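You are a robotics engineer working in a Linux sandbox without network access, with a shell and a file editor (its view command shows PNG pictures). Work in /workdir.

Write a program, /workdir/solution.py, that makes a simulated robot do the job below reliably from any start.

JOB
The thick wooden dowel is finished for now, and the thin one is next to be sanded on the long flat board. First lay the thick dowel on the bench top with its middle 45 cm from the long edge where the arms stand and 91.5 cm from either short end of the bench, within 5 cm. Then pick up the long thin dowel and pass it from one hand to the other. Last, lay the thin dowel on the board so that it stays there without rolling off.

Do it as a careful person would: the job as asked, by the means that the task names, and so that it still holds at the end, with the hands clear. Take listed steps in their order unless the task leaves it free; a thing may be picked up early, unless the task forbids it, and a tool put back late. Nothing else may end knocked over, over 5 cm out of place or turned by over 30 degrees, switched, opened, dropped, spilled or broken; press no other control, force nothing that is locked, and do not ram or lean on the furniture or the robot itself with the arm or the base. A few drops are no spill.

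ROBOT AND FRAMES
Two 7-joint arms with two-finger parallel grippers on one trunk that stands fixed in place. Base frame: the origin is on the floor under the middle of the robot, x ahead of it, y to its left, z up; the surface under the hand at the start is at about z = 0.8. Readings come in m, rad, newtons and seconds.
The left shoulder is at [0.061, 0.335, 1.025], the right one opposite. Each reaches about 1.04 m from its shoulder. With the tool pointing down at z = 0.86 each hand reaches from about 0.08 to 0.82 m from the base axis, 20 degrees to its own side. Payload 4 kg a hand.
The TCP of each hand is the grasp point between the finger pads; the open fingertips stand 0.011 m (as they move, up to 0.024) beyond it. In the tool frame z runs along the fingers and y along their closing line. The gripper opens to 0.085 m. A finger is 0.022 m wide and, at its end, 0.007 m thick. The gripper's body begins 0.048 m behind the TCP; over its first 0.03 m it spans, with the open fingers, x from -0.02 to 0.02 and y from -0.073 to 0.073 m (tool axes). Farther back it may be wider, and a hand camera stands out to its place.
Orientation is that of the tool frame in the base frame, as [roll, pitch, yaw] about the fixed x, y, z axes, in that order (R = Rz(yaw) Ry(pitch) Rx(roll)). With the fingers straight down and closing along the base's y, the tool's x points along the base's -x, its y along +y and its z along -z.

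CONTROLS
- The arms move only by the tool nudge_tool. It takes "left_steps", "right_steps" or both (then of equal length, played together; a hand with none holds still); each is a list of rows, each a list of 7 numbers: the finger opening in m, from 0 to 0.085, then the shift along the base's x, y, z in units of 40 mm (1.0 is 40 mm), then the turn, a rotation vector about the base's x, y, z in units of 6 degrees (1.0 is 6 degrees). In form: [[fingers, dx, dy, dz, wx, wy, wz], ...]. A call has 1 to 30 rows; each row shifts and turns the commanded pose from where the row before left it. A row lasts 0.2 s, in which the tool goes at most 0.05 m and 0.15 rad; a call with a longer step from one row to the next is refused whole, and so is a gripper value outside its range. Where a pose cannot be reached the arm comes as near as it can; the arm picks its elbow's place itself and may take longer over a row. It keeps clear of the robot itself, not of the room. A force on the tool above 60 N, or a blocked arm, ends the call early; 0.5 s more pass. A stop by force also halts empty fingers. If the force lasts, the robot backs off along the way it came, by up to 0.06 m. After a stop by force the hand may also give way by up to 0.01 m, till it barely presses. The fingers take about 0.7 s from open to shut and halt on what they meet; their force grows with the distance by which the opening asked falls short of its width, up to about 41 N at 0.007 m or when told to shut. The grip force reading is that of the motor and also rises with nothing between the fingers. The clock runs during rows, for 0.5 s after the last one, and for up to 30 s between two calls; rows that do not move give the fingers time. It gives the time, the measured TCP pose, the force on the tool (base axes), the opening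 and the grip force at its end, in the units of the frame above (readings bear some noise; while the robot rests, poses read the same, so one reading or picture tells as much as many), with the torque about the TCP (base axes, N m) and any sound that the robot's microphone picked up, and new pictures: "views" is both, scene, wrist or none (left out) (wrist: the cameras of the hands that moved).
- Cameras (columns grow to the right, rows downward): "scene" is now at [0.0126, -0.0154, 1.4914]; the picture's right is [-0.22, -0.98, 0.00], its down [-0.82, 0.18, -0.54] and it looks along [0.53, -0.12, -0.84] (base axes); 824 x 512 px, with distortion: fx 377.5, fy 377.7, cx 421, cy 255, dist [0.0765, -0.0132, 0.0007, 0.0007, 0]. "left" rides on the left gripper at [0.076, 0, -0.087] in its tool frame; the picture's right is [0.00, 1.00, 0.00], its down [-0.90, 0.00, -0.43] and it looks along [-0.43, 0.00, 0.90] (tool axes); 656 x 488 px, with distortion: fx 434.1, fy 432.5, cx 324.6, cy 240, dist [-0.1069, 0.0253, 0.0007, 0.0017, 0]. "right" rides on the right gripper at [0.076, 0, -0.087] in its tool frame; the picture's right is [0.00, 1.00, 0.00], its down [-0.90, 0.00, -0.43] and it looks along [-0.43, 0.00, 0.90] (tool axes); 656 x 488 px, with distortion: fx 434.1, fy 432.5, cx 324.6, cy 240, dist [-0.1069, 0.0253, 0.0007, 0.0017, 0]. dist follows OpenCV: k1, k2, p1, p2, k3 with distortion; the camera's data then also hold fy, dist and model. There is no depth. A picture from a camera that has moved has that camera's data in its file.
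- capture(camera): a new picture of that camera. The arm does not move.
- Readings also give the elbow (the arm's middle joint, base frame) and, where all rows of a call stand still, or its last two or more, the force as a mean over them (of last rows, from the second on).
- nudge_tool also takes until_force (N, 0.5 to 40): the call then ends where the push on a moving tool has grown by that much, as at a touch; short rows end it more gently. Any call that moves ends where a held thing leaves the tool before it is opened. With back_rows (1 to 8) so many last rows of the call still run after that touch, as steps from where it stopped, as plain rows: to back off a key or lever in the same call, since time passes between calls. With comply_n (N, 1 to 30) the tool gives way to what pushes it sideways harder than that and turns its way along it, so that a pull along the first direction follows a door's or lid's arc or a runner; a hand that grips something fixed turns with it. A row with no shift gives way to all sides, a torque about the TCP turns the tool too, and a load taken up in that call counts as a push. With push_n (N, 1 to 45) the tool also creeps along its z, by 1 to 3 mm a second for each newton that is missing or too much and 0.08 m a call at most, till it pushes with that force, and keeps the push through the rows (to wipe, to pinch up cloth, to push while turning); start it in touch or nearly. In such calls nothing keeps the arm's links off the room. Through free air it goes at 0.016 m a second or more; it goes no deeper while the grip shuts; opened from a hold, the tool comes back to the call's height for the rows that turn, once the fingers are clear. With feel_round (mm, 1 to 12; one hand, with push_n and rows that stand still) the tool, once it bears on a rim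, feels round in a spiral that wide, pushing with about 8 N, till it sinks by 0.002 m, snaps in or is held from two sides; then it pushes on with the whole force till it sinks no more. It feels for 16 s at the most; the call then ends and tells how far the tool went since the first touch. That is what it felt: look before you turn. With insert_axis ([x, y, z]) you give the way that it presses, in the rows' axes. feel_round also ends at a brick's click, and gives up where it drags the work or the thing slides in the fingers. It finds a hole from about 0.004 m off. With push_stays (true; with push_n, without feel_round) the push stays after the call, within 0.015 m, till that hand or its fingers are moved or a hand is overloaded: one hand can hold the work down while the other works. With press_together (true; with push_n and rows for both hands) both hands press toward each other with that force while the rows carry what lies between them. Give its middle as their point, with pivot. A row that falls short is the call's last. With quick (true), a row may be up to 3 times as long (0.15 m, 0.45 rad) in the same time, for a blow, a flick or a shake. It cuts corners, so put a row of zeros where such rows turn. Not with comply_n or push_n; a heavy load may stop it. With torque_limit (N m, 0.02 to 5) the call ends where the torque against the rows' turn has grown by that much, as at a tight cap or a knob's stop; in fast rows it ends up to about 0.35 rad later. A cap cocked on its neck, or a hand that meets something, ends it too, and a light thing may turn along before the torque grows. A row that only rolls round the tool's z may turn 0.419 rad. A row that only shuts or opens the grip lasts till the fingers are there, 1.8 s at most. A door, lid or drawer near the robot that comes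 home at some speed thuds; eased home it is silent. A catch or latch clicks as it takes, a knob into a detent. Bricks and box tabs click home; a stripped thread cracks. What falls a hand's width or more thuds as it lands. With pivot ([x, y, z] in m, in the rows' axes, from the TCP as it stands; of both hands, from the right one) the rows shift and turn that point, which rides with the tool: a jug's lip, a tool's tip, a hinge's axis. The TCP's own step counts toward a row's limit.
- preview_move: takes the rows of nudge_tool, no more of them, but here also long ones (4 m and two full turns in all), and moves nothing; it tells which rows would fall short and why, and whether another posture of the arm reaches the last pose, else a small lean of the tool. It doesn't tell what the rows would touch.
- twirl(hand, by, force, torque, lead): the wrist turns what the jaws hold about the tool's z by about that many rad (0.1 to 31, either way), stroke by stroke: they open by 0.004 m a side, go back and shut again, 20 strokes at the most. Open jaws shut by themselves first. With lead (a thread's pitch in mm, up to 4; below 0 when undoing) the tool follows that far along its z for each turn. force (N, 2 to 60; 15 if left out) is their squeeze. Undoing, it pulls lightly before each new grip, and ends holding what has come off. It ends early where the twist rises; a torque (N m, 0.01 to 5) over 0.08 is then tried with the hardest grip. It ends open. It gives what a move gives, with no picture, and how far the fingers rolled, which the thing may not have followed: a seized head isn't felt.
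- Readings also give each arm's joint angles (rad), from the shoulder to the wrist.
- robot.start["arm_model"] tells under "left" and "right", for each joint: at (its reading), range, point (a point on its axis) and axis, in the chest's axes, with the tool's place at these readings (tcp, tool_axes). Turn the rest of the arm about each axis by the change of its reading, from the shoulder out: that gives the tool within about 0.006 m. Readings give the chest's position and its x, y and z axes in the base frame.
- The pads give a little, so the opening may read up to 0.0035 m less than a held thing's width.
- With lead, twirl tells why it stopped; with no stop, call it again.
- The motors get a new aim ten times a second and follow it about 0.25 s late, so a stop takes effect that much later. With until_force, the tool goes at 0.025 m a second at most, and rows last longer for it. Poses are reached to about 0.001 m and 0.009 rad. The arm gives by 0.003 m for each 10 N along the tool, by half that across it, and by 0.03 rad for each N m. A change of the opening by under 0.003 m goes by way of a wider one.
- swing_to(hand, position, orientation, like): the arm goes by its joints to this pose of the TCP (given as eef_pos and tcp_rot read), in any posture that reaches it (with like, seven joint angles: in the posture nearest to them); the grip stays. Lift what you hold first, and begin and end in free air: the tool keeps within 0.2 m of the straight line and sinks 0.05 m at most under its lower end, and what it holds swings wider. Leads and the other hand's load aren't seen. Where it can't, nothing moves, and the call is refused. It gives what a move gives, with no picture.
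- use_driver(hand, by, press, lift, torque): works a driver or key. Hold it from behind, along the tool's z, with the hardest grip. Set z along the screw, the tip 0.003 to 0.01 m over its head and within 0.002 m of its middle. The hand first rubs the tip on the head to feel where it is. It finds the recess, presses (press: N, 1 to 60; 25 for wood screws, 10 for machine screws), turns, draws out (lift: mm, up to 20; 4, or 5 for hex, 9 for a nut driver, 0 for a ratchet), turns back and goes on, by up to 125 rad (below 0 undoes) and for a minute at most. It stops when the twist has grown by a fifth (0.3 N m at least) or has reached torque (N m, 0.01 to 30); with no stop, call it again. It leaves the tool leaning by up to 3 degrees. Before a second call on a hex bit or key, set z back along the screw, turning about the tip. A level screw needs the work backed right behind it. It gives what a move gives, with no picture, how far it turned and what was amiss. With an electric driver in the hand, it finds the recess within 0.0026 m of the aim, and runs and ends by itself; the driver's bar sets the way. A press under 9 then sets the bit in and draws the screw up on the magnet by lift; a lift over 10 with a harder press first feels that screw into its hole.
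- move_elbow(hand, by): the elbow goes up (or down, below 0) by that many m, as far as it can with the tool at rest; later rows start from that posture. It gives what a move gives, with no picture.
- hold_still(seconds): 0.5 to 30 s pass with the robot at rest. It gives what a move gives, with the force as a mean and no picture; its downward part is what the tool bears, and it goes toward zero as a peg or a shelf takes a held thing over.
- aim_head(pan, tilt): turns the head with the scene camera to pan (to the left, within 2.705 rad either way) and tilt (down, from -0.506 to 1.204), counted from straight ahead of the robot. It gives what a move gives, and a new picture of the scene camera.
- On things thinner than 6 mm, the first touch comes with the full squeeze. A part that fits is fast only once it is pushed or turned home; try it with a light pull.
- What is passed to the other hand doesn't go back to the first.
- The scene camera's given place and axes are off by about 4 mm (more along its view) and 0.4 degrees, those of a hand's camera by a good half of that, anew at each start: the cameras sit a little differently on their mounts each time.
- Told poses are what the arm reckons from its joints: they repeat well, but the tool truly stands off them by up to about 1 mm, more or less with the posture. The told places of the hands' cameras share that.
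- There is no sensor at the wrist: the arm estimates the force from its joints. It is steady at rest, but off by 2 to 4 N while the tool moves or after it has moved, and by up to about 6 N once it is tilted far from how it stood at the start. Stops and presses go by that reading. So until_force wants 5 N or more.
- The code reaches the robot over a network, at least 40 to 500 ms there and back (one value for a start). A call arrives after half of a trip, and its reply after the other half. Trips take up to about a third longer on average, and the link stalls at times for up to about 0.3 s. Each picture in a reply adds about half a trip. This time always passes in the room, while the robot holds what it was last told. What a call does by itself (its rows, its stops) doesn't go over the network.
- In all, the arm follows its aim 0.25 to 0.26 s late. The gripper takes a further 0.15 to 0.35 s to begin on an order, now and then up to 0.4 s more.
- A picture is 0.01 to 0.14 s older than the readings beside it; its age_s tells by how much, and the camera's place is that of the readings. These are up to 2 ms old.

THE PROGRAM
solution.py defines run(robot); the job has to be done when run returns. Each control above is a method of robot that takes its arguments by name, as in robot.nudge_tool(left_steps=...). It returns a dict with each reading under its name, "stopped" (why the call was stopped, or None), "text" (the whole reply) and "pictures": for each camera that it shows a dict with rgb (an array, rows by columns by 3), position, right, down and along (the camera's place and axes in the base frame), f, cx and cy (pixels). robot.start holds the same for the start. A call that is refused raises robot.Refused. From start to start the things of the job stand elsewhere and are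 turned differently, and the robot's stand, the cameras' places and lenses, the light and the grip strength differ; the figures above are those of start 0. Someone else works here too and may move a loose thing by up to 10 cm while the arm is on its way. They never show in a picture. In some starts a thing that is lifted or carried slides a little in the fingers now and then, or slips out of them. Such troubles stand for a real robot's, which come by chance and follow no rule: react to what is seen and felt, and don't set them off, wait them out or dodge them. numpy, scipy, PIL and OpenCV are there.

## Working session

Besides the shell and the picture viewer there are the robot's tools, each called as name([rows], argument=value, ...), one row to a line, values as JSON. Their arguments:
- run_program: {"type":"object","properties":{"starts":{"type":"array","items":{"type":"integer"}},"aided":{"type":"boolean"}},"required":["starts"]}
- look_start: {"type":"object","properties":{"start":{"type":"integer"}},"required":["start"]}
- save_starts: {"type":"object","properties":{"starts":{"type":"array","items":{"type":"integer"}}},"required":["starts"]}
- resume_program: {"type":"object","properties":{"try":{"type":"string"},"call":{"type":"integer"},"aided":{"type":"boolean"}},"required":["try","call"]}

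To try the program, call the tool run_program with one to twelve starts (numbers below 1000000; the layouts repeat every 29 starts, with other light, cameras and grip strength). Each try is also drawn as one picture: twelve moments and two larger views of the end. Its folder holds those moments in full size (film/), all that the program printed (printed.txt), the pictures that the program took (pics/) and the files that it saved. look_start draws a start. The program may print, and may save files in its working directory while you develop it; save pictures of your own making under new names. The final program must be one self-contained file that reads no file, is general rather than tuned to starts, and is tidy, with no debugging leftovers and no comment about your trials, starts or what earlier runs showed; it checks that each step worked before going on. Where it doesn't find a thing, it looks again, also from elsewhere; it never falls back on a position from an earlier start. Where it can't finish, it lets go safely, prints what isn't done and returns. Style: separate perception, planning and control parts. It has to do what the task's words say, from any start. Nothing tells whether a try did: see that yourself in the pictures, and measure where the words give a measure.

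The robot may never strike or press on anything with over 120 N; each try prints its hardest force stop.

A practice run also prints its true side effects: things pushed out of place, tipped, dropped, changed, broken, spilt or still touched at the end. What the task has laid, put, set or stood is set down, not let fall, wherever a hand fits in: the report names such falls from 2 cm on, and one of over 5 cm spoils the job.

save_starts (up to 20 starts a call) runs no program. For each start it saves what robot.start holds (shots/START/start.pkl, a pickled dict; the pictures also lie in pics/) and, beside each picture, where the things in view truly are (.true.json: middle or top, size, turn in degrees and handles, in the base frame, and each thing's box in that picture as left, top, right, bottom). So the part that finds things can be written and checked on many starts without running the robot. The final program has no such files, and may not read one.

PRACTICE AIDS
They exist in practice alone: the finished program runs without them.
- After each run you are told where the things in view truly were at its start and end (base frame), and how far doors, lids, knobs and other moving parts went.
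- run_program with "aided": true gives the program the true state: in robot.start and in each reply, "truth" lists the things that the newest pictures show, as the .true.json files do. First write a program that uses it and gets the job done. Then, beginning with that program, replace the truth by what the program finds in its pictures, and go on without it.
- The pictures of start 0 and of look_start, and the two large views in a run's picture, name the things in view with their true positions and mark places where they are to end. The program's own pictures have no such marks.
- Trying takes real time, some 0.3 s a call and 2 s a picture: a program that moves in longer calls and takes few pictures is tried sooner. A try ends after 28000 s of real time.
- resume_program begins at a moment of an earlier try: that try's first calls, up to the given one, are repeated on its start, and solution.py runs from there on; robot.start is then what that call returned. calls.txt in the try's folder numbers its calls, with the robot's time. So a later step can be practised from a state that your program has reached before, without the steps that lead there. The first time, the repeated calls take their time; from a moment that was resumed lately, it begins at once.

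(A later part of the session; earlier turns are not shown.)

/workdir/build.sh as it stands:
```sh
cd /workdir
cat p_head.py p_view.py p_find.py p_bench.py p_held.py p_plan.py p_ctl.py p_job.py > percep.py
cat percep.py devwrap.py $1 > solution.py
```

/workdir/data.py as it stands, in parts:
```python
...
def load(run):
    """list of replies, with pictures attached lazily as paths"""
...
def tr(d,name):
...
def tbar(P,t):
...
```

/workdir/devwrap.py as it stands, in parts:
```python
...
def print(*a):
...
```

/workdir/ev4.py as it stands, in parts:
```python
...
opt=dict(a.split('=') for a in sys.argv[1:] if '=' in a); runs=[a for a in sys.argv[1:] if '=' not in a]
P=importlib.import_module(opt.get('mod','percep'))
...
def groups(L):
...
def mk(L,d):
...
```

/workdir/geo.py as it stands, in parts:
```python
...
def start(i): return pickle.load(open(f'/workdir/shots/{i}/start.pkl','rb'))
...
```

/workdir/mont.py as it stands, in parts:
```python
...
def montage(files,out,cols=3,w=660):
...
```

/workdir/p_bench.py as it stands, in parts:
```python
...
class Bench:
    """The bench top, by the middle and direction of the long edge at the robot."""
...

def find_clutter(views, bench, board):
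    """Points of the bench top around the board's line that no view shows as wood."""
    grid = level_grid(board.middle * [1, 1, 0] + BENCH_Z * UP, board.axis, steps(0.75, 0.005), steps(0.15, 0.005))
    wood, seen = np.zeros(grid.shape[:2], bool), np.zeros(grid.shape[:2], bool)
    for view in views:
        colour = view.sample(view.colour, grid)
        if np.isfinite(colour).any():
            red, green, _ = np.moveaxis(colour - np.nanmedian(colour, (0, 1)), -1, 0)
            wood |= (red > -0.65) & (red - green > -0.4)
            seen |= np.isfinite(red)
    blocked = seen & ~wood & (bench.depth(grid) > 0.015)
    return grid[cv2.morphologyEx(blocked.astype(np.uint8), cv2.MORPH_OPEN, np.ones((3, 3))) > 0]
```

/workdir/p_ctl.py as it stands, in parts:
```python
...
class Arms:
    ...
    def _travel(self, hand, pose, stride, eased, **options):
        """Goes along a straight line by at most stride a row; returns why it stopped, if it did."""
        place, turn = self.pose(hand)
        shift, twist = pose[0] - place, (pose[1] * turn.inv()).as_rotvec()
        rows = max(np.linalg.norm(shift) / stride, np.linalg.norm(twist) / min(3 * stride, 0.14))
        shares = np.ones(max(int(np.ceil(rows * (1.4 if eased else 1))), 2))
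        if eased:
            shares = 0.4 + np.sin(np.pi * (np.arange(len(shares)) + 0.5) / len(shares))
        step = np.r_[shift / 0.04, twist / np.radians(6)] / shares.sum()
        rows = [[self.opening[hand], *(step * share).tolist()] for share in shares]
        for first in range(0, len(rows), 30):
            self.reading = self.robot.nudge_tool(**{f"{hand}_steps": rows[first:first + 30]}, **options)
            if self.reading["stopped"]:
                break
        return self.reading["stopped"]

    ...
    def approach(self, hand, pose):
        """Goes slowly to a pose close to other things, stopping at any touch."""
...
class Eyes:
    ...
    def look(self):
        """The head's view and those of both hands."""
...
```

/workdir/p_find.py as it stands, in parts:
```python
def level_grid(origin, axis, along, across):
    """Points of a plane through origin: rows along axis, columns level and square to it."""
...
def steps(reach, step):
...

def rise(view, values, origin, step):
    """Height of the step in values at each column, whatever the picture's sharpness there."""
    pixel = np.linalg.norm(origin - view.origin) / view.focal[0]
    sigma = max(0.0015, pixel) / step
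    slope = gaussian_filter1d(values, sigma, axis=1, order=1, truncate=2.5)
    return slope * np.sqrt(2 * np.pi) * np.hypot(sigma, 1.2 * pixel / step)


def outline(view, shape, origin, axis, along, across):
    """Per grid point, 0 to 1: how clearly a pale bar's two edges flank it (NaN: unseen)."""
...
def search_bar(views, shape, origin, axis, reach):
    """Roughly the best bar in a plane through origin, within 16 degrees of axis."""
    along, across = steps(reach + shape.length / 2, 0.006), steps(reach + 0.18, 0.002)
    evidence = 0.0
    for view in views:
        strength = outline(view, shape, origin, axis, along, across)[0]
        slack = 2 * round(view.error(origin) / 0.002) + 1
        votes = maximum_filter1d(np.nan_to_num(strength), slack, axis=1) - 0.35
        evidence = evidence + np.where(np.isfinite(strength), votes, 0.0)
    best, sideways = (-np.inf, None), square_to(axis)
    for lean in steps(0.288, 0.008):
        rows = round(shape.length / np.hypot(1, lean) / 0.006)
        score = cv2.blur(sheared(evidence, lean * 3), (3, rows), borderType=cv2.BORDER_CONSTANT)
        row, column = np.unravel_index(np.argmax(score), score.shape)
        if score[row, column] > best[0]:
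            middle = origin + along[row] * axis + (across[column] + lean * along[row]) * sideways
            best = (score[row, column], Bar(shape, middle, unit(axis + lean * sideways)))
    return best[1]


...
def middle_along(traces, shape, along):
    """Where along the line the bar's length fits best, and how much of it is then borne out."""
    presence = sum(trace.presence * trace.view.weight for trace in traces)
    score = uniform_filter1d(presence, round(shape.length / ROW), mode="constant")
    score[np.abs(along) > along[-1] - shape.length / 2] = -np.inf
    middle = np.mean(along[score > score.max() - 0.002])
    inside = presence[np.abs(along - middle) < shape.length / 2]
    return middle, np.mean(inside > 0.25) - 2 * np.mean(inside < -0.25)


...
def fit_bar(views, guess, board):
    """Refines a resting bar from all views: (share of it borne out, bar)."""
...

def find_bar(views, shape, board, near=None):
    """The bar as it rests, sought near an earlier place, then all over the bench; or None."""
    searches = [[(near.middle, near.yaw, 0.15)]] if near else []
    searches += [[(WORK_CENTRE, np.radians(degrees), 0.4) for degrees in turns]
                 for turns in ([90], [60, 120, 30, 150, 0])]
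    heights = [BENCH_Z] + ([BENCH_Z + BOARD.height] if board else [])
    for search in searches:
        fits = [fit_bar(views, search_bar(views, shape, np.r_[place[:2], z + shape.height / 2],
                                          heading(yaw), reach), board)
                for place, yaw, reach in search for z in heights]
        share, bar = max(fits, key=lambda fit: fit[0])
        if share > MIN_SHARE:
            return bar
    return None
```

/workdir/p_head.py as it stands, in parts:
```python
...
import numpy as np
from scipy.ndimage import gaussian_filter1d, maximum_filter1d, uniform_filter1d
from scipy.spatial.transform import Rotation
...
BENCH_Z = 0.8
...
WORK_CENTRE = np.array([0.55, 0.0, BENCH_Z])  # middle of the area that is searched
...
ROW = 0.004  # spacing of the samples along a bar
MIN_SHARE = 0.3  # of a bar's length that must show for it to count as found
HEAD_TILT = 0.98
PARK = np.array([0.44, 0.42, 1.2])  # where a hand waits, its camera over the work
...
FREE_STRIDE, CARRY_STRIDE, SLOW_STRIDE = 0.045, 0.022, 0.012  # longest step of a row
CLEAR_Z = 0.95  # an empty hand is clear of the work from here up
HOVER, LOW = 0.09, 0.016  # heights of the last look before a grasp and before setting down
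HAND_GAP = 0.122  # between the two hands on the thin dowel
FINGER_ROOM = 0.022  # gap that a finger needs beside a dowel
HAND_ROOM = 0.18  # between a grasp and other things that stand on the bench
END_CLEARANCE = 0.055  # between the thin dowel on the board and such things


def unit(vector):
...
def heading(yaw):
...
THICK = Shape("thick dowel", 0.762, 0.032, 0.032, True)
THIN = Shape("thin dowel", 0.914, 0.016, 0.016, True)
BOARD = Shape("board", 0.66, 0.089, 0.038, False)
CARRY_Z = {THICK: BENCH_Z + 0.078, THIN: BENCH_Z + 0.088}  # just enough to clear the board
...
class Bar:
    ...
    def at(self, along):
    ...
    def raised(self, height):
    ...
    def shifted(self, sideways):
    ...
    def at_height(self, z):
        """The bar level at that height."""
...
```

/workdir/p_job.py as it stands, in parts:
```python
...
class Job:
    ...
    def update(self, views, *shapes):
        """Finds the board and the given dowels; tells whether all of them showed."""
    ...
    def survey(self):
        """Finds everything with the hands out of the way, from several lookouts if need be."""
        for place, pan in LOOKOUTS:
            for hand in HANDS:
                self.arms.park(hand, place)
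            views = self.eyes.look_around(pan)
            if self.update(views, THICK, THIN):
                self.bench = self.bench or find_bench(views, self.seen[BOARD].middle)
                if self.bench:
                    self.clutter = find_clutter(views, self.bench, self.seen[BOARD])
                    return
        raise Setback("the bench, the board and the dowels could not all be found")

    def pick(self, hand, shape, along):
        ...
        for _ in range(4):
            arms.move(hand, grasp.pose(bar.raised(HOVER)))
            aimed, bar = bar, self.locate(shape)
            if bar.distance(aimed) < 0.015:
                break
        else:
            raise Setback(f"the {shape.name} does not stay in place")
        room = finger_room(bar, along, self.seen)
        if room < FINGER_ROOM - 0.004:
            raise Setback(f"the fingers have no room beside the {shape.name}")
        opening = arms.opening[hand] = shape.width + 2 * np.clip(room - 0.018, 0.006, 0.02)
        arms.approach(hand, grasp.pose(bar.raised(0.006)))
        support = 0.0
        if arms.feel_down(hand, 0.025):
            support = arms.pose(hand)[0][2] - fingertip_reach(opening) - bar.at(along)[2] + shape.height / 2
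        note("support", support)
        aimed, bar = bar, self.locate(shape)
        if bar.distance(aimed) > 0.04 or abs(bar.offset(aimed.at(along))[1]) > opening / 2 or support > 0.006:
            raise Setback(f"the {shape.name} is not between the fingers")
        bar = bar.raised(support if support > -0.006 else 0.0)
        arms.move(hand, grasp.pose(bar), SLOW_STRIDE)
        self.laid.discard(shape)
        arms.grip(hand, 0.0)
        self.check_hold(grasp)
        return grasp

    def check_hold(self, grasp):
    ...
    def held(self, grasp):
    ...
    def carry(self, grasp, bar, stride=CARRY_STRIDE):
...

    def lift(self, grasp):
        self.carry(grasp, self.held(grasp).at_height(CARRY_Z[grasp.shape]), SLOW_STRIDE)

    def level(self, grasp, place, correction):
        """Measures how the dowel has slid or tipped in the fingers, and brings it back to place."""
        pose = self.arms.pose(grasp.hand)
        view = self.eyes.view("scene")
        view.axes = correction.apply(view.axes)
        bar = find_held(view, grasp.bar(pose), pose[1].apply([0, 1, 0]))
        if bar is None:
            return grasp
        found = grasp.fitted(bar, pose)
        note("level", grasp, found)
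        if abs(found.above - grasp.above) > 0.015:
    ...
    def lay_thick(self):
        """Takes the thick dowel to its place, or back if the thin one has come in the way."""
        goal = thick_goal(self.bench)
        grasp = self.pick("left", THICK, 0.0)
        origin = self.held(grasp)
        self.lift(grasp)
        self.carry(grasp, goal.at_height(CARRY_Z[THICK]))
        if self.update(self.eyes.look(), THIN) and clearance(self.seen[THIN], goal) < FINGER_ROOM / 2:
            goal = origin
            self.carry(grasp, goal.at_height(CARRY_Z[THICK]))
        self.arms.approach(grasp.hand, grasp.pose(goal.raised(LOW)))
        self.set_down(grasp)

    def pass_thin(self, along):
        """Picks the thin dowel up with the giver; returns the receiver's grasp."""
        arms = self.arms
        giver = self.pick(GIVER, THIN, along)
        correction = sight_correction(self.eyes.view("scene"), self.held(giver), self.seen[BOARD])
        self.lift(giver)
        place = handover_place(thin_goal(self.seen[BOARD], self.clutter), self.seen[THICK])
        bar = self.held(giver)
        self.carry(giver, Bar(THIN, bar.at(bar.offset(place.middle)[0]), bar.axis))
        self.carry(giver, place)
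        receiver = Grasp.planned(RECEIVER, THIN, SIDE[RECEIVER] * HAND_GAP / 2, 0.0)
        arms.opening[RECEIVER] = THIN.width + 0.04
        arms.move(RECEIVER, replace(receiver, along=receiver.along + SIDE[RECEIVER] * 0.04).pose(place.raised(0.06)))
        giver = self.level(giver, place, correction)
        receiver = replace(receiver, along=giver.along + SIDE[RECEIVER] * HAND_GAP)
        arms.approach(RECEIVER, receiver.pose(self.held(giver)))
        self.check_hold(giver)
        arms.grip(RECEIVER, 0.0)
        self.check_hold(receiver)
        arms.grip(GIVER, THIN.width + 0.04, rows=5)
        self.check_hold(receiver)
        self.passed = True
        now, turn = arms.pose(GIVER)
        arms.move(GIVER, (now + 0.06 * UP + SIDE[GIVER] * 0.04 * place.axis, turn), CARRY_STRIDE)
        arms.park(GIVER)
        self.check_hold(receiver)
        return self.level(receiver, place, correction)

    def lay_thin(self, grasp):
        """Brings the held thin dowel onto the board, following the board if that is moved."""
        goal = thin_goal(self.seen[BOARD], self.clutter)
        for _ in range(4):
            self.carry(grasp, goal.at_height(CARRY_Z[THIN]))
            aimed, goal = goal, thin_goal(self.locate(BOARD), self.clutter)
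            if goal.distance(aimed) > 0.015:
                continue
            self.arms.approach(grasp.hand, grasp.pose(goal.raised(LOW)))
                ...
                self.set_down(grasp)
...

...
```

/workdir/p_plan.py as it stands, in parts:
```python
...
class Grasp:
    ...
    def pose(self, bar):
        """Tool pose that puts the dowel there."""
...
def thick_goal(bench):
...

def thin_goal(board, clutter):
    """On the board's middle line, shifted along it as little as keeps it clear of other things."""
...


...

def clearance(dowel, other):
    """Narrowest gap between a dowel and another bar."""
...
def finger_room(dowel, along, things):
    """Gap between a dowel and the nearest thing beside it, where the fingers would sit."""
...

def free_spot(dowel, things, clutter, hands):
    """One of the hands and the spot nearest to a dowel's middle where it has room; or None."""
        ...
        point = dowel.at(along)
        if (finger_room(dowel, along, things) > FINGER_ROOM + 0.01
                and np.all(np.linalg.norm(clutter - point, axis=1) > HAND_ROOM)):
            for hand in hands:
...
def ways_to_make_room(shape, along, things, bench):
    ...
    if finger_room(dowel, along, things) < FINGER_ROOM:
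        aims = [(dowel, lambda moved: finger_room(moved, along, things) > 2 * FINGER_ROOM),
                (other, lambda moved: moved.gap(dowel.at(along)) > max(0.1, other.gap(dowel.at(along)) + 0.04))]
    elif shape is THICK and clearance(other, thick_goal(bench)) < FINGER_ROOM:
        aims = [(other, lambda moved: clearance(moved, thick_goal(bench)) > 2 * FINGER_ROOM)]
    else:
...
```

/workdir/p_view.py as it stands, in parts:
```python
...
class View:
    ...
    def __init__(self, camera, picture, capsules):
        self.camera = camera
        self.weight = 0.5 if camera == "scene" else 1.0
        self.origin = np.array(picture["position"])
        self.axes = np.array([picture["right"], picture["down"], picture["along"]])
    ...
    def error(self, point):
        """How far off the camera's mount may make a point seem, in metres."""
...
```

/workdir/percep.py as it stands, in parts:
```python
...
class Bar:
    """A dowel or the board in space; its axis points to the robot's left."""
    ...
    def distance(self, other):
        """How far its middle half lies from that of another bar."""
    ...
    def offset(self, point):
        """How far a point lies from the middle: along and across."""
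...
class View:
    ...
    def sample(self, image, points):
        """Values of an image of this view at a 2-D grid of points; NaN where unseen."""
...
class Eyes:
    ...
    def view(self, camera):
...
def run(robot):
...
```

```bash
cd /workdir && python hist.py runs/015_start271 88 125 K | grep -v survey | cut -c1-200; grep -n "room\|found" runs/015_start271/trace.txt | sed -n 8,16p; echo; python hist.py runs/015_start283 19 30 K | cut -c1-200; python - <<'E'
from data import *
L=load('runs/015_start283')
for d in L[22:28]: print(d['n'],d.get('left_contact_force'),d.get('left_moment'),[l for l in d.get('text','').split('\n') if 'sound' in l or 'heard' in l])
print(L[26]['text'][:900])
E
echo; python hist.py runs/015_start257 48 56 N | cut -c1-200; python dbg2.py runs/015_start286 9 K
```

```text
88 174.9 hick/pick/locate/look/view l[0.364 0.071 0.917] w0.0725 g0.0 ([0.365, 0.067, 0.816], 92.0, 17)
91 180.4 lay_thick/pick/approach l[0.365 0.071 0.834] w0.0679 g0.0 ([0.365, 0.067, 0.816], 92.0, 17)
92 182.8 lay_thick/pick/feel_down l[0.365 0.071 0.822] w0.0679 g0.0 ([0.365, 0.067, 0.816], 92.0, 17)
93 182.8 hick/pick/locate/look/view l[0.365 0.071 0.822] w0.0679 g0.0 ([0.365, 0.067, 0.816], 92.0, 17)
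96 185.1 lay_thick/pick/move l[0.363 0.071 0.834] w0.0679 g0.1 ([0.365, 0.067, 0.816], 92.0, 17)
97 186.9 lay_thick/pick/grip l[0.363 0.071 0.834] w0.0319 g29.2 ([0.364, 0.067, 0.816], 92.0, 18)
98 188.9 lay_thick/lift/carry/move l[0.363 0.071 0.89 ] w0.0 g22.0 ([0.364, 0.067, 0.816], 93.0, 22)
107 206.7 lay_thick/pick/move l[0.364 0.068 0.917] w0.0719 g0.0 ([0.364, 0.067, 0.816], 93.0, 22)
108 206.7 hick/pick/locate/look/view l[0.364 0.068 0.917] w0.0719 g0.0 ([0.364, 0.067, 0.816], 93.0, 22)
111 212.0 lay_thick/pick/approach l[0.362 0.068 0.834] w0.0592 g0.0 ([0.364, 0.067, 0.816], 93.0, 22)
112 214.8 lay_thick/pick/feel_down l[0.362 0.069 0.82 ] w0.0592 g0.0 ([0.364, 0.067, 0.816], 93.0, 22)
113 214.8 hick/pick/locate/look/view l[0.362 0.069 0.82 ] w0.0592 g0.0 ([0.364, 0.067, 0.816], 93.0, 22)
116 217.0 lay_thick/pick/move l[0.364 0.069 0.828] w0.0592 g0.1 ([0.364, 0.067, 0.816], 93.0, 22)
117 219.2 lay_thick/pick/grip l[0.363 0.069 0.828] w0.0316 g28.8 ([0.363, 0.067, 0.816], 93.0, 23)
118 221.5 lay_thick/lift/carry/move l[0.363 0.068 0.889] w0.0316 g29.3 ([0.363, 0.066, 0.877], 93.0, 23)
119 226.1 lay_thick/carry/move l[0.646 0.047 0.888] w0.0316 g28.7 ([0.646, 0.044, 0.877], 90.0, 23)
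120 226.1 lay_thick/look/view l[0.646 0.047 0.888] w0.0316 g28.7 ([0.646, 0.044, 0.877], 90.0, 23)
123 230.0 lay_thick/approach l[0.646 0.045 0.844] w0.0316 g29.0 ([0.646, 0.043, 0.832], 90.0, 23)
124 233.2 y_thick/set_down/feel_down l[0.646 0.046 0.828] w0.0316 g28.8 ([0.646, 0.043, 0.816], 90.0, 23)
11:[30] found board [0.2792, -0.0281, 0.819, 93.44, 0.0]
12:[30] found thick dowel [0.3644, 0.0711, 0.816, 92.77, 0.0]
13:[30] found thin dowel [0.4702, -0.106, 0.808, 87.58, 0.0]
14:[34] found board [0.2754, -0.0264, 0.819, 94.09, 0.0]
15:[34] found thick dowel [0.3636, 0.071, 0.816, 92.7, 0.0]
17:[39] found board [0.2802, -0.028, 0.819, 93.14, 0.0]
18:[39] found thick dowel [0.3633, 0.071, 0.816, 92.94, 0.0]
20:[47] found board [0.2782, -0.0281, 0.819, 93.6, 0.0]
21:[47] found thick dowel [0.3644, 0.0711, 0.816, 92.77, 0.0]

19 55.3 lay_thick/pick/move l[0.265 0.08  0.865] w0.0724 g0.1 ([0.266, 0.078, 0.854], 92.0, 0)
20 57.1 lay_thick/pick/grip l[0.266 0.08  0.865] w0.0315 g26.1 ([0.266, 0.078, 0.854], 92.0, 1)
21 58.4 lay_thick/lift/carry/move l[0.266 0.079 0.889] w0.0315 g25.7 ([0.266, 0.078, 0.878], 92.0, 1)
22 64.2 lay_thick/carry/move l[0.645 0.039 0.889] w0.0315 g25.4 ([0.645, 0.038, 0.877], 90.0, 2)
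23 64.2 lay_thick/look/view l[0.645 0.039 0.889] w0.0315 g25.4 ([0.645, 0.038, 0.878], 90.0, 2)
26 69.9 lay_thick/approach l[0.648 0.037 0.856] w0.0 g21.4 ([0.65, 0.035, 0.816], 90.0, 5)
27 70.8 survey/park/rise l[0.649 0.037 0.856] w0.0 g20.9 ([0.648, 0.035, 0.816], 90.0, 1)
28 74.4 survey/park ([0.648, 0.035, 0.816], 90.0, 0)
29 77.2 survey/park ([0.648, 0.035, 0.816], 90.0, 0)
22 [-0.4, 3.3, -2.2] [-0.46, -0.06, 0.13] []
23 None None []
24 None None []
25 None None []
26 [-0.9, 0.2, 9.1] [-0.08, -0.11, 0.15] []
27 [-0.4, 1.1, 2.0] [-0.13, -0.17, 0.17] []
time: 69.9
left_eef_pos: [0.6485, 0.0369, 0.8557]
left_tcp_rot: [3.135, 0.001, 1.573]
left_contact_force: [-0.9, 0.2, 9.1]
left_moment: [-0.08, -0.11, 0.15]
left_width: 0.0
left_gripper_force: 21.4
left_joint angles: [0.344, 1.025, -0.335, 0.848, 0.297, 1.3, -2.175]
left_elbow: [0.3989, 0.215, 1.245]
right_eef_pos: [0.44, -0.42, 1.1996]
right_tcp_rot: [3.142, 0.0, -1.565]
right_contact_force: [1.6, 0.1, -1.5]
right_moment: [-0.11, 0.08, -0.08]
right_width: 0.0851
right_gripper_force: 0.0
right_joint angles: [-0.227, 0.204, 0.012, 1.134, -0.003, 1.805, -1.328]
right_elbow: [0.1421, -0.3541, 1.437]
left joints allow a turn about the tool's z of: [5.585, -1.047]
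chest position: [-0.0001, -0.0, 1.0248]
chest axes: [[1.0, 0.0, 0.0002], [0.0, 1.0, 0.0], [-0.0002, 0.0, 1.0]]
head pan, tilt: [0.0, 0.979]
stopped in row 10 (left hand): the force on the tool changed by as much as was asked; the co

48 104.1 pass_thin/pick/move r[ 0.587 -0.211  0.824] w0.0564 g0.1 ([0.59, -0.155, 0.808], -95.0, 0)
49 106.0 pass_thin/pick/grip r[ 0.587 -0.211  0.825] w0.0156 g34.1 ([0.593, -0.155, 0.808], -95.0, 0)
50 106.0 pass_thin/view r[ 0.587 -0.211  0.825] w0.0156 g34.1 ([0.593, -0.155, 0.808], -95.0, 0)
51 109.3 pass_thin/lift/carry/move r[ 0.587 -0.212  0.905] w0.0156 g35.1 ([0.593, -0.155, 0.889], -96.0, 0)
52 111.5 pass_thin/carry/move r[ 0.596 -0.117  0.905] w0.0156 g35.0 ([0.603, -0.061, 0.888], -96.0, 0)
53 113.2 pass_thin/carry/move r[ 0.524 -0.109  0.907] w0.0 g22.8 ([0.556, -0.058, 0.808], -92.0, 11)
54 114.2 survey/park/rise r[ 0.524 -0.109  0.906] w0.0 g23.5 ([0.556, -0.058, 0.808], -92.0, 11)
55 117.1 survey/park ([0.556, -0.058, 0.808], -92.0, 11)
from truth (np.float64(0.9738219895287958), Bar(shape=Shape(name='thick dowel', length=0.762, width=0.032, height=0.032, round=True), middle=array([0.31613829, 0.03400821, 0.854     ]), axis=array([-0.0477913 ,  0.99885734,  0.        ])))
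0.8 [0.353 0.018 0.816] 92.3 0.8691099476439791
0.838 [0.334 0.054 0.854] 91.8 0.736842105263158
```

View /workdir/v/a.png

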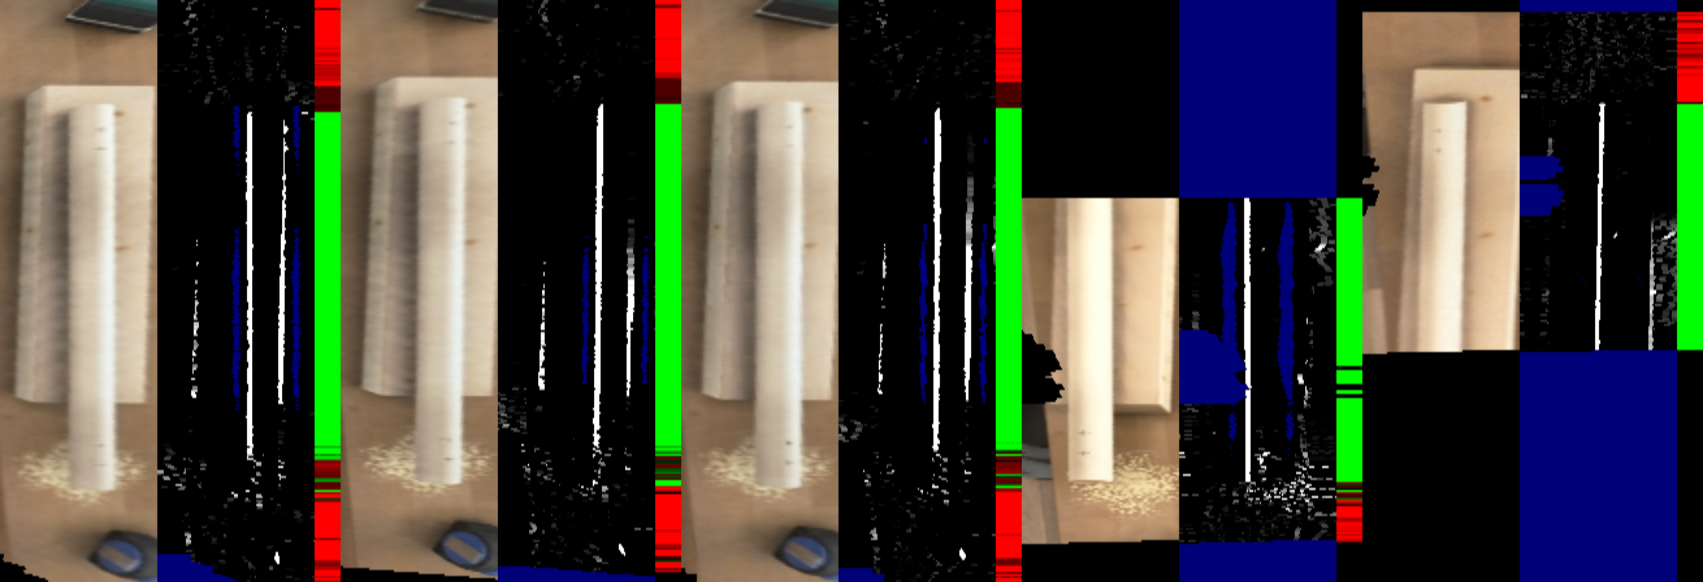

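```bash
cd /workdir && python - <<'E'
def sub(f,a,b):
    s=open(f).read(); assert s.count(a)==1,(f,a,s.count(a)); open(f,'w').write(s.replace(a,b))
sub('p_view.py','''        self.weight = 0.5 if camera == "scene" else 1.0
''','')
sub('p_find.py','''def rise(view, values''','''def weights(views):
    """How much each view counts: the head's less than a hand's, however many pictures it took."""
    cameras = [view.camera for view in views]
    return [(0.6 if camera == "scene" else 1.0) / cameras.count(camera) for camera in cameras]


def rise(view, values''')
sub('p_find.py','''    for view in views:
        strength = outline(view, shape, origin, axis, along, across)[0]
        slack = 2 * round(view.error(origin) / 0.002) + 1
        votes = maximum_filter1d(np.nan_to_num(strength), slack, axis=1) - 0.35
        evidence = evidence + np.where(np.isfinite(strength), votes, 0.0)
''','''    for view, weight in zip(views, weights(views)):
        strength = outline(view, shape, origin, axis, along, across)[0]
        slack = 2 * round(view.error(origin) / 0.002) + 1
        votes = maximum_filter1d(np.nan_to_num(strength), slack, axis=1) - 0.35
        evidence = evidence + weight * np.where(np.isfinite(strength), votes, 0.0)
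''')
sub('p_find.py','''    presence = sum(trace.presence * trace.view.weight for trace in traces)
''','''    presence = np.dot(weights([trace.view for trace in traces]), [trace.presence for trace in traces])
''')
sub('p_find.py','''    return middle, np.mean(inside > 0.25) - 2 * np.mean(inside < -0.25)
''','''    return middle, np.mean(np.clip(inside, -2.0, 1.0))
''')
E
sh build.sh; export OMP_NUM_THREADS=1; python ev4.py runs/015_start{286,264,271,211} runs/009_start{3,5}
```

```text
009_start3 18 review/survey/look_around/view thick [0.37, -0.18, -2.7, 0.0, 1.78]
009_start3 61 nce/review/survey/look_around/view thick [0.37, -0.02, -2.96, 0.0, 1.8]
009_start3 111 review/survey/look_around/view thick [0.36, -0.02, -2.82, 0.0, 1.73]
009_start3 153 review/survey/look_around/view thick [0.36, -0.02, -2.67, 0.0, 1.72]
backer board top 114 share pct0,5,50 [0.51 0.57 0.82] abs err 50 [4.  1.7 0.  0.3] 95 [6. 5. 0. 1.] max [8.  6.6 0.  1.5]
thick four-spot dowel 61 share pct0,5,50 [0.36 0.37 0.84] abs err 50 [4.  1.1 0.  0.6] 95 [6.9 4.1 0.  1.7] max [11.   4.5  0.   1.8]
thin dowel 68 share pct0,5,50 [0.76 0.83 0.95] abs err 50 [2.3 1.  0.  0.3] 95 [6.  3.1 0.  0.7] max [12.   4.7  0.   0.9]
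129 s
```

```bash
cd /workdir && python - <<'E'
def sub(f,a,b):
    s=open(f).read(); assert s.count(a)==1,(f,a,s.count(a)); open(f,'w').write(s.replace(a,b))
sub('p_find.py','''    return [(0.6 if camera == "scene" else 1.0) / cameras.count(camera) for camera in cameras]
''','''    shares = np.array([(0.6 if camera == "scene" else 1.0) / cameras.count(camera) for camera in cameras])
    return shares / shares.max()
''')
E
sh build.sh; cat > ev5.py <<'E'
"""shares of false candidates"""
import sys; sys.argv=sys.argv
from ev4 import *
def work(run):
    cv2.setNumThreads(1); L=load(run); out=[]
    G=[g for g in groups(L) if 'survey' in g[-1]['tag']]
    for g in (G[0],G[1],G[-1]):
        d=g[-1]; V=[mk(L,x) for x in g]; board=tbar(P,tr(d,B))
        for n in (K,N):
            t=tbar(P,tr(d,n)); worst=(-9,0)
            for x in np.arange(-.06,.42,.015):
              for z in ((.8,.838) if abs(x)<.07 else (.8,)):
                guess=P.Bar(t.shape,np.r_[board.middle[0]+x,0,z+t.shape.height/2],board.axis if x<.07 else tbar(P,tr(d,K if n==N else N)).axis)
                s,b=P.fit_bar(V,guess,board)
                if b.distance(t)>.02 and abs(t.offset(b.middle)[1])>.012 and s>worst[0]: worst=(s,(b.middle-board.middle).round(3).tolist())
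            out.append((run[5:],d['n'],n[:5],round(P.fit_bar(V,t,board)[0],2),round(worst[0],2),worst[1]))
    return out
if __name__=='__main__':
    R=sum(Pool(2).map(work,runs,1),[])
    for r in sorted(R,key=lambda r:-r[4])[:14]: print(*r)
    print('smallest margins',sorted(round(r[3]-r[4],2) for r in R)[:10])
E
export OMP_NUM_THREADS=1; timeout 560 python ev5.py runs/015_start{286,264,271,228,259} runs/009_start3
```

```text
015_start286 91 thick 0.89 0.62 [0.03, 0.048, 0.035]
009_start3 237 thin  0.83 0.54 [0.38, 0.152, -0.011]
015_start271 180 thin  0.89 0.51 [0.383, 0.164, -0.011]
015_start264 83 thin  0.88 0.47 [0.38, 0.006, -0.011]
015_start264 38 thin  0.99 0.46 [0.38, 0.006, -0.011]
015_start264 9 thin  0.99 0.42 [-0.011, 0.189, 0.027]
009_start3 9 thin  0.99 0.42 [0.046, 0.126, 0.027]
015_start228 38 thick 0.88 0.31 [-0.094, 0.235, -0.003]
015_start286 9 thick 0.96 0.3 [0.015, 0.142, 0.035]
015_start259 82 thin  0.87 0.27 [0.377, 0.102, -0.011]
015_start271 9 thin  0.97 0.23 [0.049, -0.116, 0.027]
015_start228 83 thick 0.87 0.23 [-0.082, -0.093, -0.003]
015_start264 83 thick 0.97 0.19 [-0.057, 0.174, 0.035]
015_start259 37 thin  0.98 0.15 [0.379, -0.002, -0.011]
smallest margins [np.float64(0.27), np.float64(0.29), np.float64(0.37), np.float64(0.38), np.float64(0.41), np.float64(0.53), np.float64(0.57), np.float64(0.57), np.float64(0.57), np.float64(0.6)]
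```

```bash
cd /workdir && python - <<'E'
def sub(f,a,b):
    s=open(f).read(); assert s.count(a)==1,(f,a,s.count(a)); open(f,'w').write(s.replace(a,b))
s=open('p_find.py').read()
s=s[:s.index('def find_bar(')]+'''def find_bar(views, shape, board, near=None):
    """The bar as it rests, sought near an earlier place and, if in doubt, all over the bench; or None."""
    searches = [(near.middle, near.yaw, 0.15)] if near else []
    searches += [(WORK_CENTRE, np.radians(degrees), 0.4) for degrees in (90, 60, 120, 30, 150, 0)]
    heights = [BENCH_Z] + ([BENCH_Z + BOARD.height] if board else [])
    best, to_beat = None, MIN_SHARE
    for place, yaw, reach in searches:
        fits = [fit_bar(views, search_bar(views, shape, np.r_[place[:2], z + shape.height / 2],
                                          heading(yaw), reach), board) for z in heights]
        share, bar = max(fits, key=lambda fit: fit[0])
        if share > SURE_SHARE:
            return bar
        if share > to_beat:
            best, to_beat = bar, share + 0.1
    return best
'''
open('p_find.py','w').write(s)
sub('p_head.py','''MIN_SHARE = 0.3  # of a bar's length that must show for it to count as found
''','''MIN_SHARE, SURE_SHARE = 0.3, 0.75  # of a bar that the views bear out: found, and beyond doubt
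''')
sub('p_head.py','''FINGER_ROOM = 0.022  # gap that a finger needs beside a dowel
HAND_ROOM = 0.18  # between a grasp and other things that stand on the bench
END_CLEARANCE = 0.055  # between the thin dowel on the board and such things
''','''FINGER_DEPTH = 0.017  # a finger's thickness at the height of the board
FINGER_ROOM = 0.032  # gap that a finger needs beside a dowel
GOAL_ROOM = 0.02  # between the thin dowel and the thick one's place
HAND_ROOM = 0.16  # between a grasp and the other things on the bench
CLUTTER_ROOM = 0.05  # between a carried dowel and those things
''')
s=open('p_bench.py').read()
s=s[:s.index('def find_clutter(')]+'''def find_clutter(views, bench):
    """Points of the bench top that no view shows as wood."""
    grid = level_grid(bench.at(0.29), bench.axis, steps(0.85, 0.003), steps(0.27, 0.003))
    wood, seen = np.zeros(grid.shape[:2], bool), np.zeros(grid.shape[:2], bool)
    for view in views:
        colour = view.sample(view.colour, grid)
        if np.isfinite(colour).any():
            red, green, _ = np.moveaxis(colour - np.nanmedian(colour, (0, 1)), -1, 0)
            foreign = binary_opening((red < -0.65) | (red - green < -0.4), np.ones((2, 2)))
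            slack = 2 * round(view.error(WORK_CENTRE) / 0.003) + 1
            wood |= np.isfinite(red) & ~maximum_filter(foreign, slack)
            seen |= np.isfinite(red)
    return grid[::2, ::2][(seen & ~wood)[::2, ::2]]
'''
open('p_bench.py','w').write(s)
sub('p_head.py','from scipy.ndimage import gaussian_filter1d, maximum_filter1d, uniform_filter1d','from scipy.ndimage import (binary_opening, gaussian_filter1d, maximum_filter, maximum_filter1d,\n                           uniform_filter1d)')
sub('p_job.py','find_clutter(views, self.bench, self.seen[BOARD])','find_clutter(views, self.bench)')

s=open('p_plan.py').read()
i,j=s.index('def thin_goal('),s.index('def clearance(')
s=s[:i]+'''def cleared(dowel, clutter):
    """The dowel shifted along itself as little as keeps it clear of the other things."""
    lengthwise, sideways = dowel.offset(clutter)
    shifts = np.array(sorted(steps(0.12, 0.005), key=abs))
    beyond = np.maximum(np.abs(lengthwise - shifts[:, None]) - dowel.shape.length / 2, 0)
    room = np.hypot(beyond, sideways).min(1, initial=CLUTTER_ROOM)
    return replace(dowel, middle=dowel.at(shifts[np.argmax(room)]))


def route(start, end, clutter):
    """Places to pass on the way to end, so that the dowel is not carried over the other things."""
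    shares = np.linspace(0, 1, int(start.distance(end) / 0.07) + 2)[1:-1]
    straight = [Bar(end.shape, start.middle + share * (end.middle - start.middle),
                    unit(start.axis + share * (end.axis - start.axis))) for share in shares]
    detours = [cleared(place, clutter) for place in straight]
    return [detour for detour, place in zip(detours, straight) if detour.distance(place) > 0.008] + [end]


def thin_goal(board, clutter):
    """On the board's middle line."""
    return cleared(Bar(THIN, board.middle, board.axis).raised((BOARD.height + THIN.height) / 2), clutter)


def handover_place(board, thick, clutter):
    """Over the free strip between the board and the thick dowel."""
    gap = board.offset(thick.middle)[1]
    return cleared(Bar(THIN, board.middle, board.axis).shifted(gap / 2), clutter).at_height(CARRY_Z[THIN])


'''+s[j:]
open('p_plan.py','w').write(s)
sub('p_plan.py','''finger_room(dowel, along, things) > FINGER_ROOM + 0.01
''','''finger_room(dowel, along, things) > FINGER_ROOM + 0.005
''')
sub('p_plan.py','''finger_room(moved, along, things) > 2 * FINGER_ROOM),''','''finger_room(moved, along, things) > FINGER_ROOM + 0.01),''')
sub('p_plan.py','''clearance(other, thick_goal(bench)) < FINGER_ROOM:''','''clearance(other, thick_goal(bench)) < GOAL_ROOM:''')
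sub('p_plan.py','''clearance(moved, thick_goal(bench)) > 2 * FINGER_ROOM)]''','''clearance(moved, thick_goal(bench)) > FINGER_ROOM + 0.01)]''')
sub('p_plan.py','''def free_spot(''','''def opening_for(shape, room):
    """Opening of the fingers that shares the room beside a dowel between their two sides."""
    return shape.width + 2 * np.clip(0.4 * (room - FINGER_DEPTH), 0.006, 0.02)


def free_spot(''')
sub('p_ctl.py','''        place, turn = self.pose(hand)
        if place[2] < CLEAR_Z:
            self._travel(hand, (place - turn.apply([0, 0, CLEAR_Z - place[2]]), turn), 0.015, eased=True)
''','''        """Draws back along the fingers; goes on after a stop, as for a thing that has left them."""
        for _ in range(3):
            place, turn = self.pose(hand)
            if place[2] < CLEAR_Z - 0.02:
                self._travel(hand, (place - turn.apply([0, 0, CLEAR_Z - place[2]]), turn), 0.015, eased=True)
''')
sub('p_job.py','''        if room < FINGER_ROOM - 0.004:''','''        if room < FINGER_ROOM - 0.008:''')
sub('p_job.py','''shape.width + 2 * np.clip(room - 0.018, 0.006, 0.02)''','''opening_for(shape, room)''')
sub('p_job.py','''or support > 0.006:''','''or support > 0.004:''')
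sub('p_job.py','''    def lift(self, grasp):
        self.carry(grasp, self.held(grasp).at_height(CARRY_Z[grasp.shape]), SLOW_STRIDE)
''','''    def lift(self, grasp):
        self.carry(grasp, self.held(grasp).at_height(CARRY_Z[grasp.shape]), SLOW_STRIDE)

    def bring_over(self, grasp, goal):
        for place in route(self.held(grasp), goal.at_height(CARRY_Z[grasp.shape]), self.clutter):
            self.carry(grasp, place)

    def lower(self, grasp, goal):
        try:
            self.arms.approach(grasp.hand, grasp.pose(goal.raised(LOW)))
        finally:
            self.check_hold(grasp)
''')
sub('p_job.py','''        self.carry(grasp, goal.at_height(CARRY_Z[THICK]))
        if self.update(self.eyes.look(), THIN) and clearance(self.seen[THIN], goal) < FINGER_ROOM / 2:
            goal = origin
            self.carry(grasp, goal.at_height(CARRY_Z[THICK]))
        self.arms.approach(grasp.hand, grasp.pose(goal.raised(LOW)))
''','''        self.bring_over(grasp, goal)
        if self.update(self.eyes.look(), THIN) and clearance(self.seen[THIN], goal) < GOAL_ROOM / 2:
            goal = origin
            self.bring_over(grasp, goal)
        self.lower(grasp, goal)
''')
sub('p_job.py','''        place = handover_place(thin_goal(self.seen[BOARD], self.clutter), self.seen[THICK])
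        bar = self.held(giver)
        self.carry(giver, Bar(THIN, bar.at(bar.offset(place.middle)[0]), bar.axis))
        self.carry(giver, place)
''','''        place = handover_place(self.seen[BOARD], self.seen[THICK], self.clutter)
        self.bring_over(giver, place)
''')
sub('p_job.py','''            self.carry(grasp, goal.at_height(CARRY_Z[THIN]))
''','''            self.bring_over(grasp, goal)
''')
sub('p_job.py','''            self.arms.approach(grasp.hand, grasp.pose(goal.raised(LOW)))
            aimed,''','''            self.lower(grasp, goal)
            aimed,''')
E
sh build.sh; cat > ev6.py <<'E'
"""clutter maps and routes"""
from ev4 import *
def work(run):
    cv2.setNumThreads(1); L=load(run)
    G=[g for g in groups(L) if 'survey' in g[-1]['tag']]; g=G[int(opt.get('g',1))]; d=g[-1]; V=[mk(L,x) for x in g]
    board=tbar(P,tr(d,B)); o=board.middle-[.281,-.032,.819]
    bench=P.Bench(np.array([.2,.045,.8])+o,P.heading(np.pi/2)); t0=time.time(); C=P.find_clutter(V,bench); dt=time.time()-t0
    px=lambda p:np.round(np.c_[(.95-(np.atleast_2d(p)-o)[:,1])*330,(.8-(np.atleast_2d(p)-o)[:,0])*330]).astype(int)
    im=np.full((210,600,3),255,np.uint8)
    for u,v in px(C): im[v:v+2,u:u+2]=0
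    def line(b,col): e=px(b.at(np.array([-.5,.5])*b.shape.length)); cv2.line(im,tuple(e[0].tolist()),tuple(e[1].tolist()),col)
    k0=tbar(P,tr(L[0],K)); n0=tbar(P,tr(L[0],N)); kg=P.thick_goal(bench); h=P.handover_place(board,kg,C); ng=P.thin_goal(board,C)
    r=[P.route(k0.at_height(.878),kg.at_height(.878),C),P.route(n0.at_height(.888),h,C),P.route(h,ng.at_height(.888),C)]
    for rr,col in zip(r,((255,0,0),(0,160,0),(0,0,255))):
        for b in rr: line(b,col)
    cv2.putText(im,run[5:],(4,12),0,.45,(0,0,0)); cv2.rectangle(im,(0,0),(599,209),0)
    print(run[5:],round(dt,2),len(C),[[(b.middle-o)[:2].round(3).tolist() for b in rr] for rr in r]); return im
if __name__=='__main__':
    from mont import montage
    montage(Pool(2).map(work,runs,1),'v/a.png',3,600)
E
export OMP_NUM_THREADS=1; python ev6.py runs/015_* runs/009_start{3,15} runs/008_start{59,61} runs/007_start{39,45,46,47}
```

```text
015_start228 0.08 2610 [[[0.394, 0.052], [0.585, 0.17], [0.65, 0.045]], [[0.467, -0.027]], [[0.34, 0.021], [0.278, 0.023]]]
015_start257 0.08 2591 [[[0.585, 0.17], [0.65, 0.045]], [[0.467, -0.022]], [[0.34, 0.023], [0.278, 0.023]]]
015_start259 0.08 1840 [[[0.585, 0.17], [0.65, 0.045]], [[0.467, -0.022]], [[0.341, 0.018], [0.279, 0.008]]]
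015_start269 0.08 2467 [[[0.65, 0.045]], [[0.467, -0.022]], [[0.34, 0.023], [0.278, 0.023]]]
015_start283 0.09 2485 [[[0.395, 0.032], [0.459, 0.007], [0.585, 0.155], [0.65, 0.045]], [[0.47, -0.072]], [[0.341, 0.003], [0.279, 0.003]]]
009_start3 0.08 1125 [[[0.65, 0.045]], [[0.467, -0.022]], [[0.341, 0.016], [0.279, 0.013]]]
008_start59 0.05 2618 [[[0.395, 0.032], [0.459, 0.007], [0.65, 0.045]], [[0.469, -0.052]], [[0.341, 0.01], [0.279, 0.003]]]
007_start39 0.05 2537 [[[0.394, 0.047], [0.459, 0.022], [0.585, 0.165], [0.65, 0.045]], [[0.468, -0.047]], [[0.341, 0.006], [0.279, 0.003]]]
007_start46 0.05 2020 [[[0.395, 0.042], [0.459, 0.017], [0.585, 0.165], [0.65, 0.045]], [[0.483, -0.03], [0.468, -0.047]], [[0.341, 0.013], [0.28, -0.017]]]
015_start211 0.08 2771 [[[0.395, 0.042], [0.459, 0.022], [0.65, 0.045]], [[0.469, -0.052]], [[0.341, 0.016], [0.279, 0.013]]]
015_start251 0.08 2706 [[[0.585, 0.155], [0.65, 0.045]], [[0.467, -0.022]], [[0.341, 0.018], [0.278, 0.023]]]
015_start264 0.09 1438 [[[0.586, 0.105], [0.65, 0.045]], [[0.467, -0.022]], [[0.34, 0.02], [0.278, 0.018]]]
015_start271 0.1 2481 [[[0.65, 0.045]], [[0.468, -0.026], [0.467, -0.022]], [[0.279, 0.013]]]
015_start286 0.09 2497 [[[0.458, 0.052], [0.585, 0.17], [0.65, 0.045]], [[0.467, -0.027]], [[0.404, -0.001], [0.34, 0.021], [0.279, 0.008]]]
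009_start15 0.08 1623 [[[0.394, 0.047], [0.458, 0.042], [0.65, 0.045]], [[0.468, -0.037]], [[0.28, -0.012]]]
008_start61 0.05 1770 [[[0.394, 0.047], [0.459, 0.027], [0.585, 0.145], [0.65, 0.045]], [[0.469, -0.052]], [[0.341, 0.015], [0.278, 0.018]]]
007_start45 0.05 2799 [[[0.395, 0.027], [0.459, 0.007], [0.585, 0.16], [0.65, 0.045]], [[0.472, -0.045], [0.468, -0.047]], [[0.406, -0.039], [0.341, 0.015], [0.278, 0.023]]]
007_start47 0.05 2384 [[[0.395, 0.032], [0.459, 0.017], [0.585, 0.17], [0.65, 0.045]], [[0.469, -0.057]], [[0.34, 0.023], [0.278, 0.018]]]
```

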